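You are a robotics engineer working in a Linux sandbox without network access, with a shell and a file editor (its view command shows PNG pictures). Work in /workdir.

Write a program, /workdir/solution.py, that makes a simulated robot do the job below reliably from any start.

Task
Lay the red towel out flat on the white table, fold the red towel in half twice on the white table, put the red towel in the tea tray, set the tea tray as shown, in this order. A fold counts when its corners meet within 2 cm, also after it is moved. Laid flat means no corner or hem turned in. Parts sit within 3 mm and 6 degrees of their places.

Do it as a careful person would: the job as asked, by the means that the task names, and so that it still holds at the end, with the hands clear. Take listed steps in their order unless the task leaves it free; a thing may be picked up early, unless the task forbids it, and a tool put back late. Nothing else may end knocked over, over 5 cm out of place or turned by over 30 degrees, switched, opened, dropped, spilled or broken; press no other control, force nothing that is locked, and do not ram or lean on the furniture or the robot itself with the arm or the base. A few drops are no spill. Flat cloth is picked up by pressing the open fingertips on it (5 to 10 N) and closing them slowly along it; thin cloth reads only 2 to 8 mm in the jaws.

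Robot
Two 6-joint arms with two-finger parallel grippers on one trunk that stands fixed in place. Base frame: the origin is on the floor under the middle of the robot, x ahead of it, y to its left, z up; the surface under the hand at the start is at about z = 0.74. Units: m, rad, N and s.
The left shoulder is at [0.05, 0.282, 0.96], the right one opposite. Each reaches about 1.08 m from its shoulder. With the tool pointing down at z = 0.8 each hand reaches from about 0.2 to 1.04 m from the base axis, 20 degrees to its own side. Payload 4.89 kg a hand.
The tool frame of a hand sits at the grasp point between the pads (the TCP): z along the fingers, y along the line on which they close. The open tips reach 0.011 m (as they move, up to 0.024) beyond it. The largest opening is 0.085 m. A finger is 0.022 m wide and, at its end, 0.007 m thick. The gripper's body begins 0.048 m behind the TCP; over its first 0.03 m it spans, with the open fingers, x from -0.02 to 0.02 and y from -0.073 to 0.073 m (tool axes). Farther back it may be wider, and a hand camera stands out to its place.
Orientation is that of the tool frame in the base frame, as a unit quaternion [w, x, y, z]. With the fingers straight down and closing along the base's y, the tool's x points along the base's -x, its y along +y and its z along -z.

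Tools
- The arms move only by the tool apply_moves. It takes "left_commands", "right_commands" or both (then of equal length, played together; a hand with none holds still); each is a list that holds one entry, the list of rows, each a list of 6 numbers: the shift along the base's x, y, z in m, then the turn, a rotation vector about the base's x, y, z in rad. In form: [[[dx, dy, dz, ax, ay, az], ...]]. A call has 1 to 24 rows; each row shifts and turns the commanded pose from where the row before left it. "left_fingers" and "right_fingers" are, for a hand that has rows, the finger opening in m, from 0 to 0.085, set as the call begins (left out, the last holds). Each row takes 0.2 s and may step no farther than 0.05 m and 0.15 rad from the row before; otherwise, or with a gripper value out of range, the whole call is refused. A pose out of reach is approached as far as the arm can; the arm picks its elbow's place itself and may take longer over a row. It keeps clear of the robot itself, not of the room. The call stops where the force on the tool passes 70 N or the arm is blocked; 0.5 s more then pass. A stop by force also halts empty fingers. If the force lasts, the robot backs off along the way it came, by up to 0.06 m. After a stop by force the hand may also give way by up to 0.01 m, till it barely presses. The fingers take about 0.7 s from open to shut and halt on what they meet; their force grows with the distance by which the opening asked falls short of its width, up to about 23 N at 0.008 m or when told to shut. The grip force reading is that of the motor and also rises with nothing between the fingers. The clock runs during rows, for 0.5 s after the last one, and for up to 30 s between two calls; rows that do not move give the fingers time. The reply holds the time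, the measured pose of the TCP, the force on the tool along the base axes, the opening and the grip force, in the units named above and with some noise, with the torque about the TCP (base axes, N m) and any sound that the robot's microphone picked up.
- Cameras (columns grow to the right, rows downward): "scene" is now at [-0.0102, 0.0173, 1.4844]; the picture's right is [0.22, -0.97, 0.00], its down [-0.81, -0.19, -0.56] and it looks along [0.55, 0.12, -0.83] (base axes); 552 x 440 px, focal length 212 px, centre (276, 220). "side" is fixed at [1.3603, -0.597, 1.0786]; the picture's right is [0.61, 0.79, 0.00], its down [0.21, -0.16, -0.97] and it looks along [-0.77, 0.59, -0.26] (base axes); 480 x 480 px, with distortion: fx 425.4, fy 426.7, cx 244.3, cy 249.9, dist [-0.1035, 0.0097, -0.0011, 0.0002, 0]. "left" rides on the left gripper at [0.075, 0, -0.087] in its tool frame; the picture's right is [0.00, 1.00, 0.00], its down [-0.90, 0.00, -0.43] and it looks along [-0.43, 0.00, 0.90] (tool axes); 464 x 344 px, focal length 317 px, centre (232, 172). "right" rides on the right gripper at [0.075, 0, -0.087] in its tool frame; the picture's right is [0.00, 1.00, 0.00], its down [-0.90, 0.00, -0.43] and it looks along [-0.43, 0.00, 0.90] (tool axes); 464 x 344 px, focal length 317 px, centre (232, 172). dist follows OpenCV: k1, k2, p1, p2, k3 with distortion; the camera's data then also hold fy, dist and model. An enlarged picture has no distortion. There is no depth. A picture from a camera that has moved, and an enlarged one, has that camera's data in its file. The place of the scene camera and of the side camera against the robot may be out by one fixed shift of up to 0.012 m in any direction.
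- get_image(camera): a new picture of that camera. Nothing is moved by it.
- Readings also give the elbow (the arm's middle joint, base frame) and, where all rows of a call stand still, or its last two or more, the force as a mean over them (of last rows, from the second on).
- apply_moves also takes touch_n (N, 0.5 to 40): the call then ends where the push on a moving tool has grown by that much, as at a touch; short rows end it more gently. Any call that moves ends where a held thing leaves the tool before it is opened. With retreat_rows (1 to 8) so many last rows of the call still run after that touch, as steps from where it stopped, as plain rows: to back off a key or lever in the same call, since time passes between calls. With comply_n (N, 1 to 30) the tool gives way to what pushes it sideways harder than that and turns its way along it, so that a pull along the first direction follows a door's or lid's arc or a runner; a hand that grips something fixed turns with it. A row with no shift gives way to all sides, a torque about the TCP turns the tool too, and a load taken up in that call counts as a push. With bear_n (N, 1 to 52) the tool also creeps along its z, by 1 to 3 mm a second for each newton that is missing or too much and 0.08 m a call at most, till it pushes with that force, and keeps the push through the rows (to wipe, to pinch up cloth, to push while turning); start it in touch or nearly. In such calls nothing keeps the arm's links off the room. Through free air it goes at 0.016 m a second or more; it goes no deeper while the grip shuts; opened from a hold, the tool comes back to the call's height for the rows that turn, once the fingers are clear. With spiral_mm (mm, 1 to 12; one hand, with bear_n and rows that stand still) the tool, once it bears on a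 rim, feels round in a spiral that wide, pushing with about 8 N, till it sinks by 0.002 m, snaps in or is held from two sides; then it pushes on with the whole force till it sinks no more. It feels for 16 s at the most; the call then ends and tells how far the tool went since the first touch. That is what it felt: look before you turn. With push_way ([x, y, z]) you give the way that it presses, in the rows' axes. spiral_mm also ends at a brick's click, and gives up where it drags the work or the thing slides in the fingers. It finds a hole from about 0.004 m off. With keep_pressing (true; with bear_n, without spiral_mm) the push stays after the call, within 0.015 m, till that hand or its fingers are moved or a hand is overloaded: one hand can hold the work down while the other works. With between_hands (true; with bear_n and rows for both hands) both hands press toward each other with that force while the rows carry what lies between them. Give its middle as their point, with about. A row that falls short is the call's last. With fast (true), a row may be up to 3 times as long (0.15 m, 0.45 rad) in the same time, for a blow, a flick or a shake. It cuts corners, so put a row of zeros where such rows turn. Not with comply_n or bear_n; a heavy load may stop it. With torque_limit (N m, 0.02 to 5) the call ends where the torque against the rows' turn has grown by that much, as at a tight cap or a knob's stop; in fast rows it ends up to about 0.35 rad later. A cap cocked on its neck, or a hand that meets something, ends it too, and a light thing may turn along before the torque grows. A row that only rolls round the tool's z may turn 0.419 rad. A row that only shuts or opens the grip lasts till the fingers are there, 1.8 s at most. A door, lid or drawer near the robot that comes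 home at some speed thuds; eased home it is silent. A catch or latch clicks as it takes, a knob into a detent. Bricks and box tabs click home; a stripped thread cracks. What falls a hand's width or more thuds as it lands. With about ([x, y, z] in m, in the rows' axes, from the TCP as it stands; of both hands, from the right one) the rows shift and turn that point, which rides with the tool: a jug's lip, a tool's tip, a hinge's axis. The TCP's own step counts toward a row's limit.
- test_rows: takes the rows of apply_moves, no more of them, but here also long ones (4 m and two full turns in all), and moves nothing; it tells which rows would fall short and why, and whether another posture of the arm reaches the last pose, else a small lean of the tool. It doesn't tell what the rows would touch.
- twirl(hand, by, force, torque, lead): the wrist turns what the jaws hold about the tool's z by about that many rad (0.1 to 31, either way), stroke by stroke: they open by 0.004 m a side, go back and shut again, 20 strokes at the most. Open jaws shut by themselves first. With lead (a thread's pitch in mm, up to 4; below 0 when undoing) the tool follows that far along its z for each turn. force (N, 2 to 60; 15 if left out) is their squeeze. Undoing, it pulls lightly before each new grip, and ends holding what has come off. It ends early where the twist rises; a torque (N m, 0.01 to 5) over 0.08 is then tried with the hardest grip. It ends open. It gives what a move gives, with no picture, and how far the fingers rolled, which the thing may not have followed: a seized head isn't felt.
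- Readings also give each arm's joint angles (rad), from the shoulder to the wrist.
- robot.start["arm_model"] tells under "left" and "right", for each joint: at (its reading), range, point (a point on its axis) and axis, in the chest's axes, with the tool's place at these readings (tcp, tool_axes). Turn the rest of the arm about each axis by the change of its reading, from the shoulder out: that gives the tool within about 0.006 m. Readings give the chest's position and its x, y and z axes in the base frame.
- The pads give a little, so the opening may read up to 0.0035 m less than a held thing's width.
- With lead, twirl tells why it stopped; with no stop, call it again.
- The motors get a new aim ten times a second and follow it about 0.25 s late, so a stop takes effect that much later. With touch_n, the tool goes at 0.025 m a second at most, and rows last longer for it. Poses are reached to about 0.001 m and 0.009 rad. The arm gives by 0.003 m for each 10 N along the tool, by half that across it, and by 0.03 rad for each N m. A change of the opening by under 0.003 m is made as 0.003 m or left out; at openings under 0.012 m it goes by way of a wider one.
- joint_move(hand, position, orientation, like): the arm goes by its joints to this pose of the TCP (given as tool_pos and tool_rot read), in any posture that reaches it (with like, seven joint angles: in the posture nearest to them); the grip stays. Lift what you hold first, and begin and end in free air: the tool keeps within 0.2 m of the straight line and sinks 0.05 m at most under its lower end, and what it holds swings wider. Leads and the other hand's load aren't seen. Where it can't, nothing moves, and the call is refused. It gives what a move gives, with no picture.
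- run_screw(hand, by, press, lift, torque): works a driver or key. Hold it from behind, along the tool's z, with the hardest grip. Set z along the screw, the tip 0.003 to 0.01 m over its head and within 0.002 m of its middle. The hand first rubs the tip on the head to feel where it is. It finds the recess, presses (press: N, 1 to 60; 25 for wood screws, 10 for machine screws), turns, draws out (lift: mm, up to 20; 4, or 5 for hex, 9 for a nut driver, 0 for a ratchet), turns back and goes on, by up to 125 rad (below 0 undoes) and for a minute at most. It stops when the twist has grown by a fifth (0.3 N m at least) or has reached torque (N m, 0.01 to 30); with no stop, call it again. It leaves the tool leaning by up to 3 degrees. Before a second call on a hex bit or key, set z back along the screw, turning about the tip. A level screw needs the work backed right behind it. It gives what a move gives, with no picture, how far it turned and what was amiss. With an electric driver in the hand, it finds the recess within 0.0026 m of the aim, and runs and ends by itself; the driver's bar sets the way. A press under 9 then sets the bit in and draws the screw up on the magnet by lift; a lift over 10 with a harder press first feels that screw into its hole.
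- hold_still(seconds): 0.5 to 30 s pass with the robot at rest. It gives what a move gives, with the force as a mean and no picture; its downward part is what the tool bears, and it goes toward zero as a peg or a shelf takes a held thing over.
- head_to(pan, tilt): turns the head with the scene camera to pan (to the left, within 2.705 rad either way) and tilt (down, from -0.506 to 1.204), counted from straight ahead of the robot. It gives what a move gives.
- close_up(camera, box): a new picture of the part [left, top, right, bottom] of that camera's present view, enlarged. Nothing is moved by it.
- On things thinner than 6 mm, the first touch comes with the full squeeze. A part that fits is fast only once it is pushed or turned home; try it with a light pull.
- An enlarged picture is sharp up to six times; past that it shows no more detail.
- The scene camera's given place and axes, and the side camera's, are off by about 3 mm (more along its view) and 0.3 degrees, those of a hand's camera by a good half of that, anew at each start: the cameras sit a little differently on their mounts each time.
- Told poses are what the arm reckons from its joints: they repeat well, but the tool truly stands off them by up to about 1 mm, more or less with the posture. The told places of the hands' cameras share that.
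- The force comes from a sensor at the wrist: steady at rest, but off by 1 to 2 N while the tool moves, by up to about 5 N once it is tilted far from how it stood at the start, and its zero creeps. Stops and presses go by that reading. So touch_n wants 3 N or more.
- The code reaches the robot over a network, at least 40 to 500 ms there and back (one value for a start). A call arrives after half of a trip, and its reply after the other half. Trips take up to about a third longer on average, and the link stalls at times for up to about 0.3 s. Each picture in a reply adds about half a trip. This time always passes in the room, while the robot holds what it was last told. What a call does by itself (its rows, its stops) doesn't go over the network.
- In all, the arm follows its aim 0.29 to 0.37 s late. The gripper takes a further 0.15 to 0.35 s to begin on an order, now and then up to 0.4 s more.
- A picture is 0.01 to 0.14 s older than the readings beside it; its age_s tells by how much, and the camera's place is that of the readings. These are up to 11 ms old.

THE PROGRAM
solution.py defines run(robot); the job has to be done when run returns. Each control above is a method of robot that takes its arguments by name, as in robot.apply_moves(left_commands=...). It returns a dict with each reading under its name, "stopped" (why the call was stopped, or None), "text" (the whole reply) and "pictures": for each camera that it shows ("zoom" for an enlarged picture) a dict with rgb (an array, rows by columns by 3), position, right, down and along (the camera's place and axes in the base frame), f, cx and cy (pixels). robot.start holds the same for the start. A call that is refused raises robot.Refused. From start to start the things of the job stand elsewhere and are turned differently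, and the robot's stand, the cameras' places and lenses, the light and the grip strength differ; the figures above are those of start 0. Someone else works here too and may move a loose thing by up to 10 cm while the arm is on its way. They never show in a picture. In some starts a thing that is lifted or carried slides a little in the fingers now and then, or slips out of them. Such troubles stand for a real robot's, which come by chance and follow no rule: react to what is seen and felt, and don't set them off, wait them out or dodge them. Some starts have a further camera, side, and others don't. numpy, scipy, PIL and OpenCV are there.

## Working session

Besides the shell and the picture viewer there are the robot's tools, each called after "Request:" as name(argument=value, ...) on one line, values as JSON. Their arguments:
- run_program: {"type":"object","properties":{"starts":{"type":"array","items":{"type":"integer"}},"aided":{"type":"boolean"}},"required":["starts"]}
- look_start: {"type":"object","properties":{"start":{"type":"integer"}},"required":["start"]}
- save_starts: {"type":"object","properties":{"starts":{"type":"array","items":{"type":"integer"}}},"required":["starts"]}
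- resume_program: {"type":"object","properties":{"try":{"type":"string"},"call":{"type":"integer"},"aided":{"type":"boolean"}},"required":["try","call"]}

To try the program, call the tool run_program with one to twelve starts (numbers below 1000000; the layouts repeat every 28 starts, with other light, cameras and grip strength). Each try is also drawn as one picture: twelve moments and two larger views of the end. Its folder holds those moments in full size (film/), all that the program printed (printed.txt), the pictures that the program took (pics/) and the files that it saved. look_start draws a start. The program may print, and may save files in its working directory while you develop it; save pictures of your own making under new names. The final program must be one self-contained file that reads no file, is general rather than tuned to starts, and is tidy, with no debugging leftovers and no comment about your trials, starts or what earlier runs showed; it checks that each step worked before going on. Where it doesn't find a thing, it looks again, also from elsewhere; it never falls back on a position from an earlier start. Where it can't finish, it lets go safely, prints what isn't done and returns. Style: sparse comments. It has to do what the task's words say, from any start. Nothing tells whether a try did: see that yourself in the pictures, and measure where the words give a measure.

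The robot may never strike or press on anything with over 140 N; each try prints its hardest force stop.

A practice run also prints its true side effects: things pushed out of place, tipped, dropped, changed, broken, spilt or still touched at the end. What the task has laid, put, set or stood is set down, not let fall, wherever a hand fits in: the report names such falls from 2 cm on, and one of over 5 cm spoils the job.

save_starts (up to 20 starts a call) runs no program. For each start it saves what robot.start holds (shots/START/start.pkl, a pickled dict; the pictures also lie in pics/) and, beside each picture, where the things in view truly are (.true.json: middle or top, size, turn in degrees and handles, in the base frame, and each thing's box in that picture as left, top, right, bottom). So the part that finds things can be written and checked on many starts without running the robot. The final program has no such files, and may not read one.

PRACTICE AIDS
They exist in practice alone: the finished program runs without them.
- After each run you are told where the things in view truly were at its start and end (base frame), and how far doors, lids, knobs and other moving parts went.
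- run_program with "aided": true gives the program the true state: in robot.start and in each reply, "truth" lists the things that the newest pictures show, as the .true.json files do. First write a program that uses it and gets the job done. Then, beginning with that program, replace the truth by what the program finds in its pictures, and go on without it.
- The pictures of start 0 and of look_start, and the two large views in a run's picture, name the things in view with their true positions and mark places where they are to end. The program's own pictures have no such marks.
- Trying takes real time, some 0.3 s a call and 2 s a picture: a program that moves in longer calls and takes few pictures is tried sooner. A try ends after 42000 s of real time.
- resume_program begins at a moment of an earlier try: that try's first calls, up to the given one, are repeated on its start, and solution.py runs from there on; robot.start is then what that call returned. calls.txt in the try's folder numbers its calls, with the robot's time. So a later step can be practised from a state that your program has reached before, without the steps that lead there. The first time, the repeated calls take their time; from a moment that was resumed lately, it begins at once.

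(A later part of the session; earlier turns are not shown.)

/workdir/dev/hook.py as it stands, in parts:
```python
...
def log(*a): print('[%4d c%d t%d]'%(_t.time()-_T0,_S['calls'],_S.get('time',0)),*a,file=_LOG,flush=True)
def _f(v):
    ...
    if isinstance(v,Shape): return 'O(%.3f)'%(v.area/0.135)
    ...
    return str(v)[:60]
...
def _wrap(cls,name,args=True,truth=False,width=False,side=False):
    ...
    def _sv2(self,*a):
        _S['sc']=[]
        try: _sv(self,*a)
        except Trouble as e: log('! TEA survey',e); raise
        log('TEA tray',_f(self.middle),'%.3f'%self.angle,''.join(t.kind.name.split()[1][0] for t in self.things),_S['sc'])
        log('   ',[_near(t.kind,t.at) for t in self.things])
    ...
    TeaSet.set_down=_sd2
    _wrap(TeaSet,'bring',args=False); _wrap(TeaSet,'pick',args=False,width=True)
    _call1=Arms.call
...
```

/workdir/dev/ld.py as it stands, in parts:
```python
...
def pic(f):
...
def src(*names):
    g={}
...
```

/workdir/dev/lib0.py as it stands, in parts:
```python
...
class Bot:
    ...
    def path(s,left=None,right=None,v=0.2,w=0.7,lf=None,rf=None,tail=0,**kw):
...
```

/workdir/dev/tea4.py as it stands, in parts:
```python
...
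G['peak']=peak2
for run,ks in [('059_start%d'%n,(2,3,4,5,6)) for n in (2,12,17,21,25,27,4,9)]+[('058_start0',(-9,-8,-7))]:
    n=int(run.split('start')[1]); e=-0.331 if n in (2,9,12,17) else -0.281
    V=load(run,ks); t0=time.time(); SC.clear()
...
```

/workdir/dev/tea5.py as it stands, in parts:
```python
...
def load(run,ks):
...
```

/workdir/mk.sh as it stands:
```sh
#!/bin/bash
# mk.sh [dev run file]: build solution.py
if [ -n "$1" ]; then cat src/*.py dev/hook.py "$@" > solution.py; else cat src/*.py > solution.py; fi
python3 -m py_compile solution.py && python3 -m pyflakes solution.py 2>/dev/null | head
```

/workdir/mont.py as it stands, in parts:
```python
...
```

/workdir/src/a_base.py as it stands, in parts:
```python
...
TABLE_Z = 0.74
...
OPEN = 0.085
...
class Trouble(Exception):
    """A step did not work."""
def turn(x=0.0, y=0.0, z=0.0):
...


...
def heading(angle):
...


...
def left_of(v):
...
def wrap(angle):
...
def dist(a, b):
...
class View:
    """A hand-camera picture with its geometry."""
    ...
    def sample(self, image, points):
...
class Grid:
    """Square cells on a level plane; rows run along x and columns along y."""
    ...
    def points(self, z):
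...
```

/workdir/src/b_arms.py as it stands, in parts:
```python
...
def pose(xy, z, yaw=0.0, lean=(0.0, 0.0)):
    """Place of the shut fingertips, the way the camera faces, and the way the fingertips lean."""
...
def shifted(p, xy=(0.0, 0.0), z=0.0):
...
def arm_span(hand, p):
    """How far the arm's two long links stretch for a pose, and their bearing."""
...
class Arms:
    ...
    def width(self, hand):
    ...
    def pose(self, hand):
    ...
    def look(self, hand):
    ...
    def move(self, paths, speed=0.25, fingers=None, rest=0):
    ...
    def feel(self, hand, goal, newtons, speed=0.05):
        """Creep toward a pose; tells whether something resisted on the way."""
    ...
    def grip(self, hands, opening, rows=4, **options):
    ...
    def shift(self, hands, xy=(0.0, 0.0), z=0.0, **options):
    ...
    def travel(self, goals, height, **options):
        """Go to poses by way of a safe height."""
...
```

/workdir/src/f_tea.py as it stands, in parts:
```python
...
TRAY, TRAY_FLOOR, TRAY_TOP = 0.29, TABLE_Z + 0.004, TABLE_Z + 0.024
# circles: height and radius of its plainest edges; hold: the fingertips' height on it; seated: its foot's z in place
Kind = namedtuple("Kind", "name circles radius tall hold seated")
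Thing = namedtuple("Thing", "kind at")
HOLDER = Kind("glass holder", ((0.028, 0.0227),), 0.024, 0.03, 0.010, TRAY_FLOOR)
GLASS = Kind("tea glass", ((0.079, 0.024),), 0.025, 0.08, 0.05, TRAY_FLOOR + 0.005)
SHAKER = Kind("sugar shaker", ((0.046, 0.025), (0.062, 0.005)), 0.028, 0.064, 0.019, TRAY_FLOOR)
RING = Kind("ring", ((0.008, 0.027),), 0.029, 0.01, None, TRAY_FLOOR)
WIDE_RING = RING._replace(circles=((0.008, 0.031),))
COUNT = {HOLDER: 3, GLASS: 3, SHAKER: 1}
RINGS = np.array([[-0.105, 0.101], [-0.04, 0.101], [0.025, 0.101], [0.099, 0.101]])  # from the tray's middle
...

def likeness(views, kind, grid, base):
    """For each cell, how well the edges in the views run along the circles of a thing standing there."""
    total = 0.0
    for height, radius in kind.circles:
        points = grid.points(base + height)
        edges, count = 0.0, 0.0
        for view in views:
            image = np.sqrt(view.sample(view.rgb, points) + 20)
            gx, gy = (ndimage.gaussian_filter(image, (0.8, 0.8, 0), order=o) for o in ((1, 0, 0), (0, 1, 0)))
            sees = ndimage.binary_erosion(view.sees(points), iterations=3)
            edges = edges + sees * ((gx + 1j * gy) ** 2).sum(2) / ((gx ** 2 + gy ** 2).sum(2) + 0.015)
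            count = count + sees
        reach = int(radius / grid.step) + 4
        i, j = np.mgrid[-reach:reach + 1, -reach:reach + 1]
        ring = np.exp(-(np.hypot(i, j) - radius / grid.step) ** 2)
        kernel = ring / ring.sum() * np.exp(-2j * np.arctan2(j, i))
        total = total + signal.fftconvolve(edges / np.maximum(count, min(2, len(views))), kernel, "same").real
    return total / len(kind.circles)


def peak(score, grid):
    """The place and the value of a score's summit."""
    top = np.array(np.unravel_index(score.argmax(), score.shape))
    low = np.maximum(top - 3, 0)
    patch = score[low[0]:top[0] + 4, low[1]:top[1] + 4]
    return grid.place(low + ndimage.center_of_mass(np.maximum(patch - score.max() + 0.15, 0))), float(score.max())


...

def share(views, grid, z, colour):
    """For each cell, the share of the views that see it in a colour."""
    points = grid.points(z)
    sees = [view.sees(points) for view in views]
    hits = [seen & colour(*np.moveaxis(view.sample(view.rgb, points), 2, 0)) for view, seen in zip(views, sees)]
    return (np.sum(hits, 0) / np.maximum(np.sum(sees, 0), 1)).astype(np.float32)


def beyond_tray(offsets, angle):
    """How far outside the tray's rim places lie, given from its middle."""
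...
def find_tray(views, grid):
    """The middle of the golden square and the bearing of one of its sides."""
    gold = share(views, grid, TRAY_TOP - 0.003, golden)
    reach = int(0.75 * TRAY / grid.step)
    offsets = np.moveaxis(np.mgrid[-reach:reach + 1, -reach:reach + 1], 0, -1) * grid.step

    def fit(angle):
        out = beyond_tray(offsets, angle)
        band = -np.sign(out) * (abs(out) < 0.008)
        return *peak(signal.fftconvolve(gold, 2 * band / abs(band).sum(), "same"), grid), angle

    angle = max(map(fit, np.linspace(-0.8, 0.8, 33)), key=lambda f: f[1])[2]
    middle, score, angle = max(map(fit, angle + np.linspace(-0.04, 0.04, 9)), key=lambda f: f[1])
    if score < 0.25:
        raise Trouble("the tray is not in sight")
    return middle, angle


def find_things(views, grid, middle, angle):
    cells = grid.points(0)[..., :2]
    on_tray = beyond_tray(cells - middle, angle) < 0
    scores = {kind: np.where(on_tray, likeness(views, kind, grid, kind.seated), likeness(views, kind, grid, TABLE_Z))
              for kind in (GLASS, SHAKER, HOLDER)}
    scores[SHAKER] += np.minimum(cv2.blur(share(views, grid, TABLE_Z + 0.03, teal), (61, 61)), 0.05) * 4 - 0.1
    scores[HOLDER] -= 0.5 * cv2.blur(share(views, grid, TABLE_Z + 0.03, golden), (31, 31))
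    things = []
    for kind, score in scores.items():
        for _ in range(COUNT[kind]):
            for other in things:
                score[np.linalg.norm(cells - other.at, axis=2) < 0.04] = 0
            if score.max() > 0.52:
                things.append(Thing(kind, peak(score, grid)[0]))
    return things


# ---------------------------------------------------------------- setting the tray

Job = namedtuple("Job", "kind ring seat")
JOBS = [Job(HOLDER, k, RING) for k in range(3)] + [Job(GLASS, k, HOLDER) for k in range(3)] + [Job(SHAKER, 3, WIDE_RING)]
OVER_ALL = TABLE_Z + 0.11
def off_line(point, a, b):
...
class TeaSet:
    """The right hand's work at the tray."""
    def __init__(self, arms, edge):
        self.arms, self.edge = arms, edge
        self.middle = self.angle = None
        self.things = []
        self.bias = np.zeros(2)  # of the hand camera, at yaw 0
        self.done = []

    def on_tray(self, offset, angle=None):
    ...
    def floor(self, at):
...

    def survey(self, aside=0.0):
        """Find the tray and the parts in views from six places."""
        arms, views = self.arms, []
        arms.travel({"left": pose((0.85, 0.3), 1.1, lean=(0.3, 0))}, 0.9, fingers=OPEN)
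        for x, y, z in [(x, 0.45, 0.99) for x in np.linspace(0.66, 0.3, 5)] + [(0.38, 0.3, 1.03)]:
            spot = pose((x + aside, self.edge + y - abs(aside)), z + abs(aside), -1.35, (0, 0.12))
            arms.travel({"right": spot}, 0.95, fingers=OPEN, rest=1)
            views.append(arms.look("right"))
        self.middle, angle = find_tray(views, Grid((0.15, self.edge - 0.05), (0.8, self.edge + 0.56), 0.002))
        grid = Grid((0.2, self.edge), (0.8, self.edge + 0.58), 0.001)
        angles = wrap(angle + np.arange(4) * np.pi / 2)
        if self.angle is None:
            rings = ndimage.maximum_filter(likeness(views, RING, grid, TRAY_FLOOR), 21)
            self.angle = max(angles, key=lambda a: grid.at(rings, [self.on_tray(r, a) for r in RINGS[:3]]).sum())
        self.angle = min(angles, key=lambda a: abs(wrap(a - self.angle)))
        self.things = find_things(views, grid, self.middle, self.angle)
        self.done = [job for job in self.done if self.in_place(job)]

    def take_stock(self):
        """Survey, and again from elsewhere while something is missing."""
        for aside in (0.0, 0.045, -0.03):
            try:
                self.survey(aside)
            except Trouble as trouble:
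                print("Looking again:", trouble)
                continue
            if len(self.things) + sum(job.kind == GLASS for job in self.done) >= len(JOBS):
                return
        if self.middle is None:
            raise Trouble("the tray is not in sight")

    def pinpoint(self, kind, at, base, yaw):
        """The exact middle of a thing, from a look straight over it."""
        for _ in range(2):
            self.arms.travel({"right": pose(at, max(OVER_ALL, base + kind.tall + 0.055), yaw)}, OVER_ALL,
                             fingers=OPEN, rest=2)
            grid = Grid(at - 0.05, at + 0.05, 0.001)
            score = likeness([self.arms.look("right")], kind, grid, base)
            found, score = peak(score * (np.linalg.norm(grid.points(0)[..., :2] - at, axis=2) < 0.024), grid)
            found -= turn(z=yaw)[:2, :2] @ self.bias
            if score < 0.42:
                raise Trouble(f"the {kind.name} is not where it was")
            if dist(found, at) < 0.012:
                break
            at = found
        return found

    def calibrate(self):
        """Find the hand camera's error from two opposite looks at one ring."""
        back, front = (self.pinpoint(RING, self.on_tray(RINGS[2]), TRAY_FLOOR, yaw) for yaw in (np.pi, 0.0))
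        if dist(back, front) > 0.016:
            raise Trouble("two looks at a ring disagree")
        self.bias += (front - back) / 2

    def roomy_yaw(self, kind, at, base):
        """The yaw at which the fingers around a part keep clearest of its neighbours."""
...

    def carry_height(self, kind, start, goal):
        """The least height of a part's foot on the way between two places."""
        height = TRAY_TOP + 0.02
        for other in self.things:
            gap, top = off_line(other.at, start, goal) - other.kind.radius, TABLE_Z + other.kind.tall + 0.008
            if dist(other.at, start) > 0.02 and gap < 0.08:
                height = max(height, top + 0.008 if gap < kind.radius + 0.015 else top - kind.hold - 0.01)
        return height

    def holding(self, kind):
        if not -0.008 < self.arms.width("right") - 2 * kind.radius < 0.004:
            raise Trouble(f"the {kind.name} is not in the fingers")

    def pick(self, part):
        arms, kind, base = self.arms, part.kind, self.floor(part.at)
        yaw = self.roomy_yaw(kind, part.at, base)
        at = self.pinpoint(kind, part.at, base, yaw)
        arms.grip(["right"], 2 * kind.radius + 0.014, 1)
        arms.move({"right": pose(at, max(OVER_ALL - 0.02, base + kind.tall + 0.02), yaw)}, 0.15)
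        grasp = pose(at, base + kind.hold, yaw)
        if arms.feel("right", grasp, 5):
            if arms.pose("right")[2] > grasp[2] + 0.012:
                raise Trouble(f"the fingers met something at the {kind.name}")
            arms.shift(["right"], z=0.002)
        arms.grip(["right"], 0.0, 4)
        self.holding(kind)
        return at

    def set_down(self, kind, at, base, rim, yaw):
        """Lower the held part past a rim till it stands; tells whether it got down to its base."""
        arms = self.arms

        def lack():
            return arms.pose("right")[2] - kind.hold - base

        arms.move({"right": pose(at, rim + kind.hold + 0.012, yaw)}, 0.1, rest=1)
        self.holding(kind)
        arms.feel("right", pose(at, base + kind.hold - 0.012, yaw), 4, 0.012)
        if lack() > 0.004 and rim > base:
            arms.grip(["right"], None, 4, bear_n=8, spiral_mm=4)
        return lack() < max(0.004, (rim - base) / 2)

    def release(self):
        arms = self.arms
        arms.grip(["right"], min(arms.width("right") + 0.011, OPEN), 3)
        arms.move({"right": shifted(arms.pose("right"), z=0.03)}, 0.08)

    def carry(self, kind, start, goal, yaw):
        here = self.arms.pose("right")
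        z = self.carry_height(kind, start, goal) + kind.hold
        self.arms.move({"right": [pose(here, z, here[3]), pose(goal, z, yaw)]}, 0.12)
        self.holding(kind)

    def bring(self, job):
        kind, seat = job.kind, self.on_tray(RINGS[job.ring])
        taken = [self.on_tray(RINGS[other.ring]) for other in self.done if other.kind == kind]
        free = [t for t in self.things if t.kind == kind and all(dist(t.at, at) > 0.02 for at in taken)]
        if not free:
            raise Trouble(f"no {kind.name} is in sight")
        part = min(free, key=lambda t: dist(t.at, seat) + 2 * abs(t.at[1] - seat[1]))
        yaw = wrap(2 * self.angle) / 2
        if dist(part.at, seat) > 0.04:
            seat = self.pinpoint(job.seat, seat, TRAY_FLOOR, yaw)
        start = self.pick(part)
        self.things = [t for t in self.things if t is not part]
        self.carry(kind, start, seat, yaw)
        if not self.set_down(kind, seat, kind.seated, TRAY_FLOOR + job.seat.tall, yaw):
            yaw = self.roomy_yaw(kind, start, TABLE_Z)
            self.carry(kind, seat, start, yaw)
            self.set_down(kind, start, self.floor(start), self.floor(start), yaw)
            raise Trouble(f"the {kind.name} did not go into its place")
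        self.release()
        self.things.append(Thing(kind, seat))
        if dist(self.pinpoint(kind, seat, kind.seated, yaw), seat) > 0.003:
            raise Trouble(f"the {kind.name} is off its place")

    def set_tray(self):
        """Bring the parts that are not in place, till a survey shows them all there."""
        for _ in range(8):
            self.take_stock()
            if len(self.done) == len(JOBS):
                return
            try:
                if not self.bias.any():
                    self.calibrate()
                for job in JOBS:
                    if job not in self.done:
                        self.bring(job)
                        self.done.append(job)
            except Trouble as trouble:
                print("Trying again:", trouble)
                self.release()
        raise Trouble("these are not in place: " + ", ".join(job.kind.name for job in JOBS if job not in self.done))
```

View /workdir/v/m1.png

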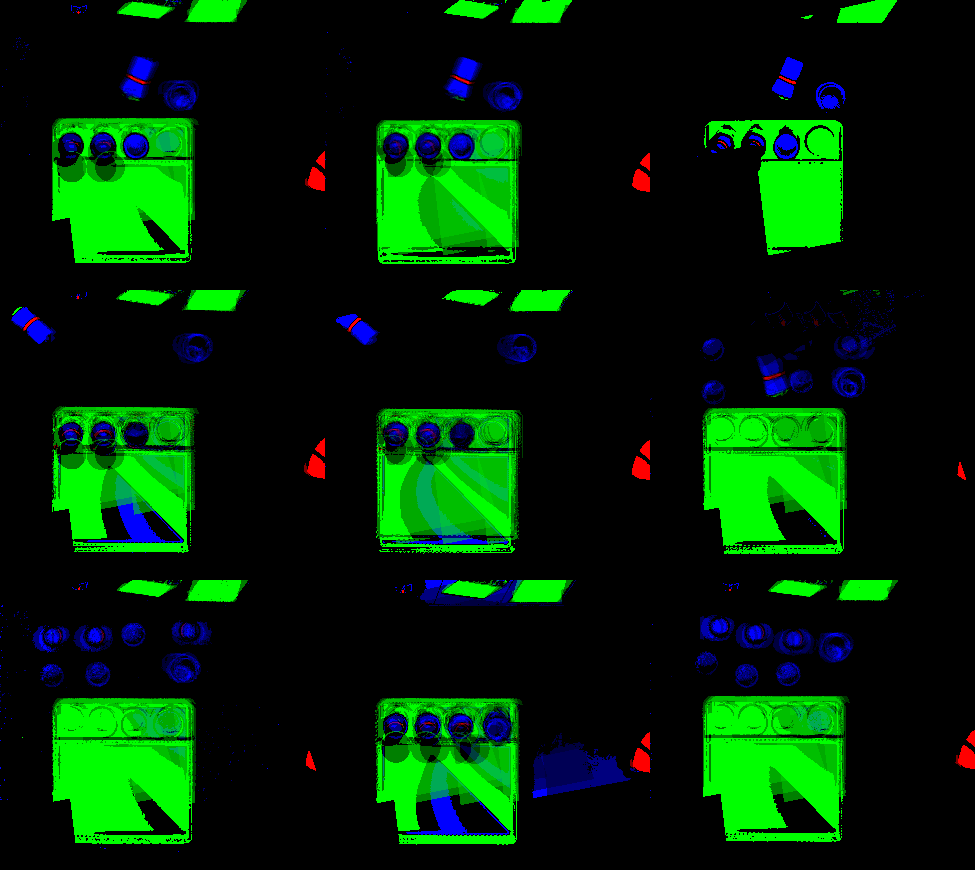

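```bash
cd /workdir; python3 - <<'EOF'
s=open('src/f_tea.py').read()
s=s.replace('''RING = Kind("ring"''','''FALLEN = Kind("fallen glass", (), 0.045, 0.05, 0.008, None)
RING = Kind("ring"''',1)
s=s.replace('''def share(views''','''def crimson(r, g, b):
    return (r > 1.4 * np.maximum(g, b) + 8) & (g < 1.3 * b + 10)


def pale_blue(r, g, b):
    return (np.minimum(g, b) > 1.02 * r + 1) & (g < 1.3 * r)


def stencil(size, grid):
    """Offsets from the middle cell of a patch of the grid."""
    reach = int(size / grid.step)
    return np.moveaxis(np.mgrid[-reach:reach + 1, -reach:reach + 1], 0, -1) * grid.step


def share(views''',1)
s=s.replace('''    reach = int(0.75 * TRAY / grid.step)
    offsets = np.moveaxis(np.mgrid[-reach:reach + 1, -reach:reach + 1], 0, -1) * grid.step

    def fit(angle):
        out = beyond_tray(offsets, angle)
''','''
    def fit(angle):
        out = beyond_tray(stencil(0.75 * TRAY, grid), angle)
''')
s=s.replace('''

# ---------------------------------------------------------------- setting the tray''','''

def find_fallen(views, grid):
    """The red band of a glass that lies on its side and the bearing of its rim, if there is one."""
    band, body, rim = (share(views, grid, TABLE_Z + 0.035, colour) for colour in (crimson, pale_blue, golden))

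    def fit(angle):
        along, across = np.moveaxis(stencil(0.06, grid) @ turn(z=angle)[:2, :2], 2, 0)

        def mean(image, middle, half):
            part = (abs(across) < 0.014) & (abs(along + middle) < half)
            return np.maximum(signal.fftconvolve(image, part / part.sum(), "same"), 0)

        score = np.cbrt(mean(band, 0, 0.003) * mean(body, -0.026, 0.018) * mean(body, 0.015, 0.007))
        return *peak(score * (0.8 + 0.2 * mean(rim, 0.029, 0.003)), grid), angle

    at, score, angle = max(map(fit, np.arange(-np.pi, np.pi, 0.1)), key=lambda f: f[1])
    return (at, angle) if score > 0.4 else None


# ---------------------------------------------------------------- setting the tray''')
a=s.index("    def survey(self, aside"); b=s.index("        grid = Grid((0.2, self.edge), (0.8")
s=s[:a]+'''    def survey(self, aside=0.0):
        """Find the tray and the parts in views along the parts' row and over the tray."""
        arms, views = self.arms, []
        arms.travel({"left": pose((0.85, 0.3), 1.1, lean=(0.3, 0))}, 0.9, fingers=OPEN)
        row = [(x + aside, 0.45, 0.99 + abs(aside)) for x in np.linspace(0.66, 0.3, 5)]
        for x, y, z in row + [(x, 0.3, 1.03) for x in ((0.38, 0.56, 0.7) if aside else (0.38,))]:
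            arms.travel({"right": pose((x, self.edge + y), z, -1.35, (0, 0.12))}, 0.95, fingers=OPEN, rest=1)
            views.append(arms.look("right"))
        coarse = Grid((0.15, self.edge - 0.05), (0.85, self.edge + 0.58), 0.002)
        self.middle, angle = find_tray(views, coarse)
        self.fallen = find_fallen(views, coarse)
'''+s[b:]
s=s.replace("        self.things = []\n","        self.things, self.fallen = [], None\n",1)
s=s.replace("for aside in (0.0, 0.045, -0.03):","for aside in (0.0, 0.045, -0.02):")
s=s.replace("if len(self.things) + sum(","if self.fallen or len(self.things) + sum(")
a=s.index("    def pinpoint("); b=s.index("    def calibrate(")
s=s[:a]+'''    def sight(self, kind, at, base, yaw):
        """The exact middle of a thing that is under the hand."""
        grid = Grid(at - 0.06, at + 0.06, 0.001)
        score = likeness([self.arms.look("right")], kind, grid, base)
        found, score = peak(score * (np.linalg.norm(grid.points(0)[..., :2] - at, axis=2) < 0.024), grid)
        if score < 0.42:
            raise Trouble(f"the {kind.name} is not where it was")
        return found - turn(z=yaw)[:2, :2] @ self.bias

    def pinpoint(self, kind, at, base, yaw):
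        for _ in range(2):
            self.arms.travel({"right": pose(at, max(OVER_ALL, base + kind.tall + 0.055), yaw)}, OVER_ALL,
                             fingers=OPEN, rest=2)
            at, before = self.sight(kind, at, base, yaw), at
            if dist(at, before) < 0.012:
                break
        return at

'''+s[b:]
a=s.index("    def pick("); b=s.index("    def set_down(")
s=s[:a]+'''    def close_on(self, kind, grasp):
        arms = self.arms
        if arms.feel("right", grasp, 5):
            if arms.pose("right")[2] > grasp[2] + 0.012:
                raise Trouble(f"the fingers met something at the {kind.name}")
            arms.shift(["right"], z=0.002)
        arms.grip(["right"], 0.0, 4)
        self.holding(kind)

    def pick(self, part):
        arms, kind, base = self.arms, part.kind, self.floor(part.at)
        yaw = self.roomy_yaw(kind, part.at, base)
        at = self.pinpoint(kind, part.at, base, yaw)
        arms.move({"right": pose(at, OVER_ALL - 0.018, yaw)}, 0.15, fingers=2 * kind.radius + 0.014)
        low = pose(at, base + kind.tall + 0.012, yaw)
        if arms.pose("right")[2] > low[2] + 0.005 and arms.feel("right", low, 5):
            raise Trouble(f"the fingers met something over the {kind.name}")
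        if dist(self.sight(kind, at, base, yaw), at) > 0.005:
            raise Trouble(f"the {kind.name} has moved")
        self.close_on(kind, pose(at, base + kind.hold, yaw))
        return at

'''+s[b:]
s=s.replace('''        if not -0.008 < self.arms.width("right") - 2 * kind.radius < 0.004:
''','''        least, most = (0.028, 0.052) if kind is FALLEN else (2 * kind.radius - 0.008, 2 * kind.radius + 0.004)
        if not least < self.arms.width("right") < most:
''')
a=s.index("    def carry_height("); b=s.index("    def holding(")
s=s[:a]+'''    def carry_height(self, kind, start, via, goal):
        """The least height of a part's foot on a way between two places."""
        height = TRAY_TOP + 0.02
        for other in self.things:
            gap = min(off_line(other.at, start, via), off_line(other.at, via, goal)) - other.kind.radius
            top = TABLE_Z + other.kind.tall + 0.008
            if dist(other.at, start) > 0.02 and gap < 0.08:
                height = max(height, top + 0.008 if gap < kind.radius + 0.012 else top - kind.hold - 0.01)
        return height

'''+s[b:]
a=s.index("    def carry(self"); b=s.index("    def bring(")
s=s[:a]+'''    def carry(self, kind, start, goal, yaw):
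        """Bring the held part over a place, going round tall things rather than over them."""
        here = self.arms.pose("right")
        vias = [(start + goal) / 2] + [np.array([goal[0], y]) for y in np.linspace(goal[1], start[1], 5)[1:]]
        via = min(vias, key=lambda via: self.carry_height(kind, start, via, goal))
        z = self.carry_height(kind, start, via, goal) + kind.hold
        self.arms.move({"right": [pose(here, z, here[3]), pose(via, z, (here[3] + yaw) / 2), pose(goal, z, yaw)]}, 0.12)
        self.holding(kind)

    def take_fallen(self, at, angle):
        """Grip a lying glass at its waist; tells whether its rim is on the camera's side."""
        arms = self.arms
        pan = arm_span("right", pose(at, OVER_ALL))[1]

        def facing(rim_side):
            return pan + np.clip(wrap(angle + np.pi * rim_side - pan), -2.85, 2.85)

        rim_side = at[1] - 0.11 * np.sin(facing(True)) < self.edge + 0.54
        for z in (OVER_ALL + 0.02, OVER_ALL - 0.015):
            arms.travel({"right": pose(at, z, facing(rim_side))}, z, fingers=OPEN, rest=2)
            found = find_fallen([arms.look("right")], Grid(at - 0.1, at + 0.1, 0.002))
            if not found:
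                raise Trouble("the fallen glass is not where it was")
            at, angle = found
        waist = at - 0.012 * heading(angle)
        arms.move({"right": pose(waist, OVER_ALL - 0.02, facing(rim_side))}, 0.1, fingers=0.058)
        self.close_on(FALLEN, pose(waist, self.floor(waist) + FALLEN.hold, facing(rim_side)))
        return rim_side

    def stand_up(self):
        """Carry the fallen glass to the table's edge and stand it there with the hand level."""
        arms = self.arms
        spot = np.array([max(0.7, self.middle[0] + 0.28), self.edge + 0.065])
        if not self.take_fallen(*self.fallen):
            self.carry(FALLEN, arms.pose("right")[:2], spot + 0.1 * Y, np.pi)
            self.set_down(FALLEN, spot + 0.1 * Y, TABLE_Z, TABLE_Z, np.pi)
            self.release()
            self.take_fallen(spot + 0.1 * Y, np.pi)
        self.carry(FALLEN, arms.pose("right")[:2], spot, -np.pi / 2)
        level = pose(spot, TABLE_Z + 0.036, -np.pi / 2, (0, 1.52))
        arms.move({"right": [pose(spot, TABLE_Z + 0.07, -np.pi / 2, (0, 0.6)), shifted(level, z=0.025)]}, 0.1, rest=2)
        self.holding(FALLEN)
        arms.feel("right", shifted(level, z=-0.012), 3, 0.012)
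        arms.grip(["right"], 0.07, 4)
        arms.move({"right": [shifted(level, -0.07 * Y), pose(spot - 0.07 * Y, 0.92, -np.pi / 2, (0, 0.7)),
                             pose(spot, 0.92, -np.pi / 2)]}, 0.12)
        self.things.append(Thing(GLASS, spot - 0.014 * Y))

'''+s[b:]
s=s.replace('''                    self.calibrate()
''','''                    self.calibrate()
                if self.fallen:
                    self.stand_up()
''')
s=s.replace("        self.things = find_things(views, grid, self.middle, self.angle)\n","""        self.things = [t for t in find_things(views, grid, self.middle, self.angle)
                       if not self.fallen or dist(t.at, self.fallen[0]) > 0.035]
""")
open('src/f_tea.py','w').write(s)

h=open('dev/hook.py').read()
h=h.replace("''.join(t.kind.name.split()[1][0] for t in self.things),_S['sc'])","''.join(t.kind.name.split()[1][0] for t in self.things),_S['sc'][-len(self.things):],'tray %.2f'%max(_S['sc'][:42]),_f(self.fallen))")
h=h.replace("    _wrap(TeaSet,'bring',args=False);","""    _si=TeaSet.sight
    def _si2(self,kind,at,base,yaw):
        low=self.arms.pose('right')[2]<0.845
        try: r=_si(self,kind,at,base,yaw)
        except Trouble as e: log('! sight',e,_S['sc'][-1]); raise
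        if low: log('   low look',_S['sc'][-1],'off %.1f'%(1000*dist(r,at)))
        return r
    TeaSet.sight=_si2
    _wrap(TeaSet,'take_fallen',width=True); _wrap(TeaSet,'stand_up')
    _wrap(TeaSet,'bring',args=False);""")
open('dev/hook.py','w').write(h)
EOF
cat > dev/r10.py <<'EOF'
def run(robot):
    arms=Arms(robot)
    tea=TeaSet(arms,EDGE); tea.angle=0.0; tea.done=list(JOBS[:5]); tea.bias+=1e-6
    try: tea.set_tray(); log('TEA DONE',_f(tea.bias*1000))
    except Trouble as e: log('END',e)
EDGE=-0.281
EOF
./mk.sh dev/r10.py; sed -n 140,150p runs/060_start122/calls.txt | cut -c1-100
```

```text
140 281.4 s apply_moves
141 283.2 s apply_moves
142 287.7 s apply_moves
143 289.5 s apply_moves
144 290.9 s apply_moves
145 292.9 s apply_moves
146 293.3 s get_image
147 295.1 s apply_moves
148 296.5 s apply_moves
149 298.1 s apply_moves
150 301.7 s apply_moves
```

Request:
resume_program(try="runs/060_start122", call=148, aided=true)

```text
start 122: the program ran to its end; ended at 444 s after 70 calls; force stops 0; side effects: none; picture: runs/061_start122/film.png
truly, at the start (base frame, m): red towel middle [0.93, -0.049, 0.768], its own corners [[0.955, -0.044, 0.741], [1.036, -0.049, 0.741], [0.87, -0.022, 0.755], [0.772, -0.105, 0.743]], 17% lying open; white table top [0.87, 0.085, 0.74], turned 0.0 degrees; tea tray top [0.395, -0.138, 0.744], turned 0.0 degrees; glass holder middle [0.25, 0.093, 0.755], turned -97.0 degrees; gold-rimmed tea glass middle [0.286, 0.192, 0.78], turned 6.0 degrees; glass holder middle [0.572, 0.199, 0.755], turned 175.0 degrees; gold-rimmed tea glass middle [0.368, 0.174, 0.78], turned -4.0 degrees; glass holder middle [0.414, 0.103, 0.755], turned 84.0 degrees; gold-rimmed tea glass middle [0.449, 0.189, 0.78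], turned -167.0 degrees; sugar shaker middle [0.511, 0.105, 0.772], turned 17.0 degrees; hex nut middle [0.642, 0.51, 0.809], turned 89.0 degrees; hex nut middle [0.686, 0.508, 0.809], turned 93.0 degrees; tea tray leaflet middle [0.44, 0.344, 0.873], turned 0.0 degrees; upholstery button middle [0.52, 0.5, 0.806], turned 90.0 degrees; hex nut middle [0.64, 0.543, 0.809], turned 90.0 degrees; hex nut middle [0.686, 0.545, 0.809], turned 92.0 degrees
truly, at the end (base frame, m): red towel middle [0.93, -0.049, 0.768], its own corners [[0.955, -0.044, 0.741], [1.036, -0.049, 0.741], [0.87, -0.022, 0.755], [0.772, -0.105, 0.743]], 17% lying open; white table top [0.87, 0.085, 0.74], turned 0.0 degrees; tea tray top [0.395, -0.138, 0.744], turned 0.0 degrees; glass holder middle [0.29, 0.007, 0.759], turned -109.0 degrees; gold-rimmed tea glass middle [0.356, 0.007, 0.789], turned -5.0 degrees; glass holder middle [0.421, 0.006, 0.759], turned 173.0 degrees; gold-rimmed tea glass middle [0.291, 0.007, 0.789], turned -3.0 degrees; glass holder middle [0.355, 0.006, 0.759], turned -36.0 degrees; gold-rimmed tea glass middle [0.422, 0.005, 0.789], turned 34.0 degrees; sugar shaker middle [0.492, 0.005, 0.776], turned 18.0 degrees; tea tray middle [0.395, -0.095, 0.752], turned 0.0 degrees; tea tray leaflet middle [0.44, 0.344, 0.873], turned 0.0 degrees; hex nut middle [0.686, 0.508, 0.809], turned 93.0 degrees; hex nut middle [0.686, 0.545, 0.809], turned 92.0 degrees; hex nut middle [0.642, 0.51, 0.809], turned 89.0 degrees; hex nut middle [0.64, 0.543, 0.809], turned 90.0 degrees
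truly, parts that move: button press lever turns from 0 (shut) to 80 (open) degrees: -0 at the start, -0 to -0 on the way, -0 at the end
```

```bash
cd /workdir; ls runs | tail -3; sed -E 's/^\[ *[0-9]* (c[0-9]*) t[0-9]*\]/\1/' runs/061_start122/log.txt | cut -c1-160
```

```text
060_start122
060_start123
061_start122
c13 TEA tray [0.396, -0.093] 0.000 ggsh [0.88, 0.88, 0.8, 0.93] tray 0.57 [[0.424, 0.138], -1.942]
c13     ['err(-0.2,-1.0) z0.749 t0', 'err(-0.9,-0.6) z0.749 t0', 'err(-0.0,-1.4) z0.740 t0', 'err(-1.3,0.5) z0.744 t0']
c13 > stand_up
c13 > take_fallen [0.424, 0.138] -1.942
c20 < take_fallen True w 0.0853 0.0400 
c28 pin glass holder (0.4222,0.0051) moved 3.1 yaw 0.0 sc 0.94 err(0.2,0.1) z0.744 t0
c30 pin tea glass (0.6999,-0.2293) moved 0.7 yaw -0.0 sc 0.84 err(-0.1,-0.3) z0.740 t0
c32    low look 0.89 off 0.2
c34 < pick [0.7, -0.229] w 0.0853 0.0472 
c37 down True lack 0.1 off [-0.2, -0.1] F [0.3, -0.2, 1.3] w 0.0472
c41 pin tea glass (0.4222,0.0053) moved 0.2 yaw 0.0 sc 0.79 err(0.2,0.3) z0.749 t0
c43 pin ring (0.4937,0.0051) moved 2.8 yaw 0.0 sc 0.85 
c45 pin sugar shaker (0.5119,0.1045) moved 1.3 yaw -0.0 sc 0.59 err(0.9,-0.5) z0.740 t0
c48    low look 0.53 off 0.4
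c50 < pick [0.512, 0.105] w 0.0853 0.0552 
c53 down True lack 0.3 off [-0.4, 0.2] F [0.3, 0.6, 1.1] w 0.0552
c57 pin sugar shaker (0.4938,0.0045) moved 0.6 yaw 0.0 sc 0.68 err(1.8,-0.5) z0.744 t0
c70 TEA tray [0.395, -0.094] 0.000 gggs [0.89, 0.88, 0.87, 0.95] tray 0.55 None
c70     ['err(-0.7,-0.6) z0.749 t0', 'err(-0.9,-0.5) z0.749 t0', 'err(-0.3,-1.1) z0.749 t0', 'err(0.5,-1.4) z0.744 t0']
c70 TEA DONE [0.001, 0.001]
```

View /workdir/runs/061_start122/film.png

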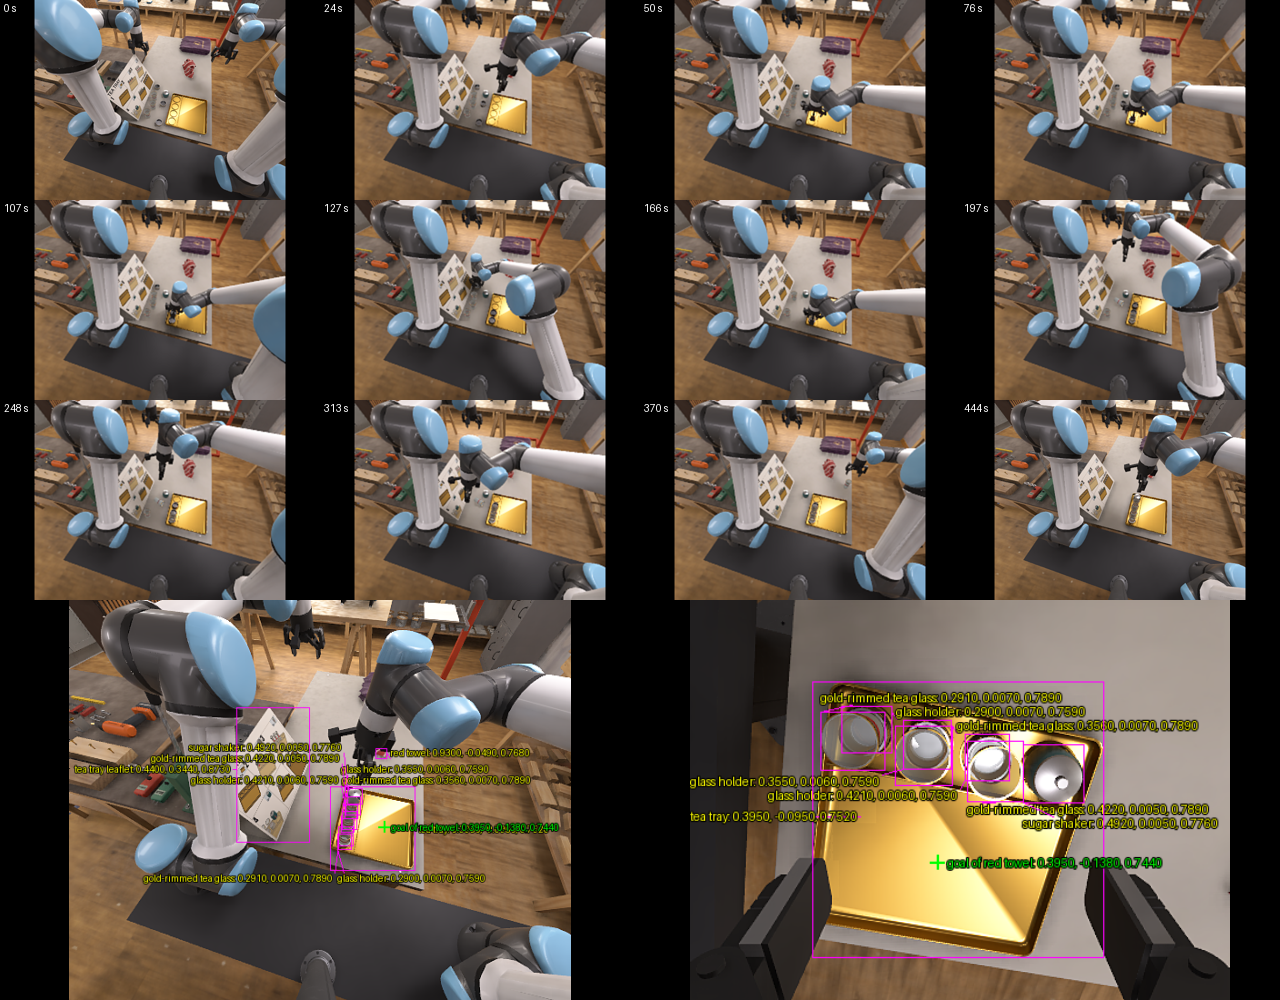

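```bash
cd /workdir; cat > dev/tea6.py <<'EOF'
import sys,time; sys.path.insert(0,'/workdir/dev')
from ld import *
G=src(); globals().update(G)
S=[]
for run,c in (('061_start122',(0.511,0.105)),('060_start115',(0.633,0.188)),('060_start116',(0.518,0.16)),('060_start117',(0.519,0.156)),('060_start119',(0.541,0.107)),('060_start120',(0.605,0.191)),('060_start123',(0.461,0.191))):
    for f in sorted(glob.glob('/workdir/runs/%s/pics/*_right.png'%run)):
        j=json.load(open(f[:-4]+'.json')); p=np.array(j['position'])
        if p[2]<1.0 and abs(dist(p[:2],c)-0.075)<0.004 and p[1]>0.06: S.append((View(pic(f),0.07),np.array(c)))
print(len(S))
R={}
for h in np.arange(0.036,0.068,0.003):
    row=[]
    for r in (0.004,0.005,0.006,0.022,0.023,0.024,0.025,0.026,0.027,0.028):
        k=SHAKER._replace(circles=((h,r),)); sc=[]
        for v,c in S:
            g=Grid(c-0.04,c+0.04,0.001); s=likeness([v],k,g,TABLE_Z); sc.append(s[38:43,38:43].max())
        row.append('%.2f/%.2f'%(min(sc),np.mean(sc)))
    print('%.3f'%h,' '.join(row))
ims=[]
for v,c in S[:8]:
    g=Grid(c-0.04,c+0.04,0.0004); ims.append(np.clip(v.sample(v.rgb,g.points(0.786))[:200,:200,::-1],0,255).astype(np.uint8))
cv2.imwrite('v/m1.png',np.hstack(ims[:6]))
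EOF
python3 dev/tea6.py
```

```text
8
0.036 0.06/0.25 0.05/0.23 0.08/0.24 0.24/0.39 0.29/0.36 0.32/0.38 0.35/0.43 0.42/0.52 0.46/0.55 0.46/0.53
0.039 0.06/0.24 0.11/0.28 0.11/0.28 0.22/0.35 0.28/0.35 0.31/0.38 0.42/0.54 0.44/0.64 0.47/0.58 0.51/0.55
0.042 0.13/0.27 0.11/0.30 0.13/0.33 0.22/0.31 0.28/0.35 0.38/0.47 0.42/0.65 0.58/0.66 0.51/0.56 0.46/0.52
0.045 0.13/0.26 0.14/0.33 0.14/0.34 0.16/0.27 0.27/0.35 0.43/0.58 0.59/0.69 0.57/0.63 0.49/0.54 0.42/0.47
0.048 0.19/0.30 0.16/0.32 0.13/0.34 0.14/0.27 0.32/0.41 0.55/0.65 0.61/0.68 0.51/0.56 0.39/0.46 0.33/0.38
0.051 0.19/0.31 0.25/0.31 0.13/0.35 0.18/0.30 0.41/0.52 0.58/0.66 0.49/0.60 0.42/0.48 0.34/0.37 0.23/0.31
0.054 0.25/0.33 0.19/0.34 0.31/0.41 0.25/0.36 0.36/0.55 0.36/0.54 0.39/0.47 0.35/0.40 0.26/0.33 0.21/0.29
0.057 0.32/0.39 0.37/0.43 0.40/0.46 0.17/0.34 0.15/0.36 0.24/0.37 0.25/0.36 0.26/0.34 0.22/0.30 0.19/0.26
0.060 0.33/0.42 0.41/0.46 0.39/0.45 0.04/0.20 0.06/0.21 0.14/0.25 0.18/0.29 0.19/0.29 0.19/0.27 0.16/0.24
0.063 0.35/0.43 0.30/0.44 0.17/0.39 -0.07/0.11 -0.02/0.13 0.01/0.16 0.08/0.20 0.12/0.23 0.13/0.23 0.14/0.22
0.066 0.19/0.40 0.08/0.38 0.02/0.30 -0.10/0.06 -0.07/0.07 -0.06/0.09 -0.03/0.11 0.02/0.15 0.07/0.18 0.11/0.18
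```

View /workdir/v/m1.png

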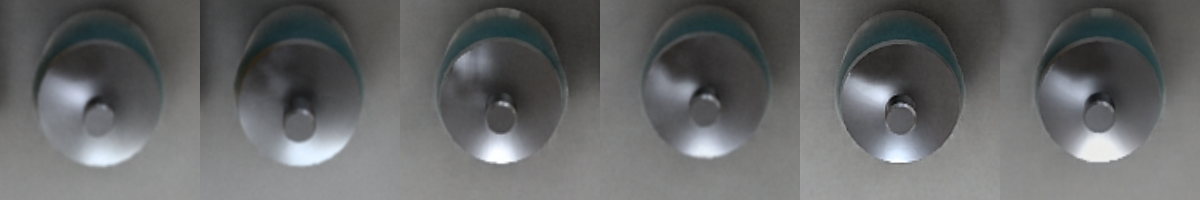

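```bash
cd /workdir; python3 - <<'EOF'
s=open('src/f_tea.py').read()
s=s.replace("((0.046, 0.025), (0.062, 0.005))","((0.047, 0.025),)")
# single circle per kind
s=s.replace('''# circles: height and radius of its plainest edges; hold: the fingertips' height on it; seated: its foot's z in place
Kind = namedtuple("Kind", "name circles radius''','''# circle: height and radius of its plainest edge; hold: the fingertips' height on it; seated: its foot's z in place
Kind = namedtuple("Kind", "name circle radius''')
for a,b in (("((0.028, 0.0227),)","(0.028, 0.0227)"),("((0.079, 0.024),)","(0.079, 0.024)"),("((0.047, 0.025),)","(0.047, 0.025)"),("((0.008, 0.027),)","(0.008, 0.027)"),("circles=((0.008, 0.031),)","circle=(0.008, 0.031)"),('"fallen glass", (),','"fallen glass", None,')):
    assert a in s,a; s=s.replace(a,b)
a=s.index("def likeness("); b=s.index("def peak(")
s=s[:a]+'''def stencil(size, grid):
    """Offsets from the middle cell of a patch of the grid."""
    reach = int(size / grid.step)
    return np.moveaxis(np.mgrid[-reach:reach + 1, -reach:reach + 1], 0, -1) * grid.step


def likeness(views, kind, grid, base):
    """For each cell, how well the edges in the views run along the circle of a thing standing there."""
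    height, radius = kind.circle
    points = grid.points(base + height)
    edges, count = 0.0, 0.0
    for view in views:
        image = np.sqrt(view.sample(view.rgb, points) + 20)
        gx, gy = (ndimage.gaussian_filter(image, (0.8, 0.8, 0), order=o) for o in ((1, 0, 0), (0, 1, 0)))
        sees = ndimage.binary_erosion(view.sees(points), iterations=3)
        edges = edges + sees * ((gx + 1j * gy) ** 2).sum(2) / ((gx ** 2 + gy ** 2).sum(2) + 0.015)
        count = count + sees
    offsets = stencil(radius + 0.004, grid) @ [1, 1j]
    ring = np.exp(-((abs(offsets) - radius) / grid.step) ** 2)
    kernel = ring / ring.sum() * np.exp(-2j * np.angle(offsets))
    return signal.fftconvolve(edges / np.maximum(count, min(2, len(views))), kernel, "same").real


'''+s[b:]
a=s.index("def stencil(",s.index("def pale_blue")); b=s.index("def share(")
s=s[:a]+s[b:]
s=s.replace("(61, 61)), 0.05) * 4 - 0.1","(61, 61)), 0.05) * 6 - 0.25")
a=s.index("    def bring("); b=s.index("    def set_tray(")
s=s[:a]+'''    def set_aside(self, kind, start):
        """Stand the held part on a free patch of the table."""
        spots = [np.array([x, self.edge + 0.42]) for x in np.arange(0.3, 0.7, 0.02)]
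        spot = max(spots, key=lambda at: min([0.1, beyond_tray(at - self.middle, self.angle) + 0.04]
                                             + [dist(at, t.at) for t in self.things]) - 0.01 * dist(at, start))
        yaw = self.roomy_yaw(kind, spot, TABLE_Z)
        self.carry(kind, start, spot, yaw)
        self.set_down(kind, spot, TABLE_Z, TABLE_Z, yaw)
        return self.release(kind, spot)

    def bring(self, job):
        kind, seat = job.kind, self.on_tray(RINGS[job.ring])
        taken = [self.on_tray(RINGS[other.ring]) for other in self.done if other.kind == kind]
        free = [t for t in self.things if t.kind == kind and all(dist(t.at, at) > 0.02 for at in taken)]
        if not free:
            raise Trouble(f"no {kind.name} is in sight")
        part = min(free, key=lambda t: dist(t.at, seat) + 2 * abs(t.at[1] - seat[1]))
        if dist(part.at, seat) < 0.05:
            part = self.set_aside(kind, self.pick(part))
        yaw = wrap(2 * self.angle) / 2
        seat = self.pinpoint(job.seat, seat, TRAY_FLOOR, yaw)
        for allowed in (0.0018, 0.0025, 0.003):
            self.carry(kind, self.pick(part), seat, yaw)
            if not self.set_down(kind, seat, kind.seated, TRAY_FLOOR + job.seat.tall, yaw):
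                self.set_aside(kind, seat)
                raise Trouble(f"the {kind.name} did not go into its place")
            part = self.release(kind, seat)
            miss = self.pinpoint(kind, seat, kind.seated, yaw) - seat
            if np.linalg.norm(miss) < 0.003:
                self.bias[1] += 0.5 * miss @ left_of(heading(yaw))
            if np.linalg.norm(miss) < allowed:
                return
        raise Trouble(f"the {kind.name} is off its place")

'''+s[b:]
s=s.replace('''    def release(self):
        arms = self.arms
        arms.grip(["right"], min(arms.width("right") + 0.011, OPEN), 3)
        arms.move({"right": shifted(arms.pose("right"), z=0.03)}, 0.08)
''','''    def open_hand(self):
        arms = self.arms
        arms.grip(["right"], min(arms.width("right") + 0.011, OPEN), 3)
        arms.move({"right": shifted(arms.pose("right"), z=0.03)}, 0.08)

    def release(self, kind, at):
        self.open_hand()
        self.things.append(Thing(kind, at))
        return self.things[-1]
''')
s=s.replace("            self.release()\n            self.take_fallen","            self.open_hand()\n            self.take_fallen")
s=s.replace('''                print("Trying again:", trouble)
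                self.release()''','''                print("Trying again:", trouble)
                self.open_hand()''')
s=s.replace('''        self.close_on(kind, pose(at, base + kind.hold, yaw))
        return at
''','''        self.close_on(kind, pose(at, base + kind.hold, yaw))
        self.things = [t for t in self.things if t is not part]
        return at
''')
s=s.replace('''kind, base = self.arms, part.kind, self.floor(part.at)
        yaw = self.roomy_yaw(kind, part.at, base)''','''kind, base = self.arms, part.kind, self.floor(part.at)
        if any(dist(part.at, self.on_tray(ring)) < 0.012 for ring in RINGS):
            base = kind.seated
        yaw = self.roomy_yaw(kind, part.at, base)''')
open('src/f_tea.py','w').write(s)
t=open('dev/tea4.py').read()
t=t.replace("+[('058_start0',(-9,-8,-7))]","+[('060_start123',range(-6,0)),('060_start118',range(2,8)),('060_start120',range(2,8))]").replace("n=int(run.split('start')[1]); e=-0.331 if n in (2,9,12,17)","n=int(run.split('start')[1])%28; e=-0.331 if n in (2,6,9,12,17)")
open('dev/tea4.py','w').write(t)
EOF
python3 dev/tea4.py; grep -n "release\|open_hand" src/f_tea.py
```

```text
059_start2 [0.8 1.3] 0.000 0.55 ['g1', 'g1', 'g2', 's3', 'h1', 'h1', 'h2'] [0.88, 0.87, 0.81, 0.79, 0.85, 0.82, 0.77] 0.3 2.1
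059_start12 [-1.   3.2] -0.010 0.5 ['g1', 'g0', 'g1', 's0', 'h0', 'h1', 'h1'] [0.85, 0.83, 0.83, 0.83, 0.84, 0.83, 0.81] 0.3 2.2
059_start17 [-1.4  4.1] 0.000 0.49 ['g2', 'g2', 'g2', 's2', 'h3', 'h3', 'h3'] [0.85, 0.85, 0.82, 0.84, 0.9, 0.86, 0.86] 0.3 2.0
059_start21 [-0.   3.5] 0.000 0.54 ['g1', 'g1', 'g1', 's0', 'h1', 'h2', 'h2'] [0.86, 0.85, 0.82, 0.8, 0.87, 0.85, 0.85] 0.3 2.1
059_start25 [-1.2  3.3] 0.000 0.54 ['g1', 'g2', 'g2', 's2', 'h2', 'h2', 'h3'] [0.86, 0.84, 0.83, 0.77, 0.91, 0.87, 0.84] 0.3 2.1
059_start27 [0.  6.1] -0.010 0.61 ['g3', 'g3', 'g2', 's2', 'h3', 'h4', 'h4'] [0.84, 0.84, 0.82, 0.78, 0.84, 0.81, 0.76] 0.3 2.1
059_start4 [-3.3  3.4] 0.000 0.63 ['g3', 'g3', 'g2', 's2', 'h3', 'h3', 'h3'] [0.87, 0.81, 0.8, 0.74, 0.88, 0.85, 0.79] 0.3 2.1
059_start9 [2.9 0.8] 0.000 0.53 ['s4', 'h3', 'h1', 'h2'] [0.72, 0.81, 0.78, 0.64] 0.3 2.0
060_start123 [-1.  1.] 0.000 0.5 ['g192', 'g204', 'g184', 's189'] [0.87, 0.83, 0.83, 0.7] 0.3 2.5
060_start118 [0.7 5.8] 0.020 0.48 ['g3', 'g2', 'g2', 's2', 'h3', 'h3', 'h4'] [0.84, 0.8, 0.78, 0.77, 0.86, 0.82, 0.81] 0.3 2.6
060_start120 [-1.6  4.7] 0.000 0.54 ['g1', 'g2', 'g1', 's1', 'h3', 'h2', 'h3'] [0.86, 0.84, 0.82, 0.79, 0.88, 0.85, 0.82] 0.3 2.6
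293:    def open_hand(self):
298:    def release(self, kind, at):
299:        self.open_hand()
339:            self.open_hand()
359:        return self.release(kind, spot)
377:            part = self.release(kind, seat)
402:                self.open_hand()
```

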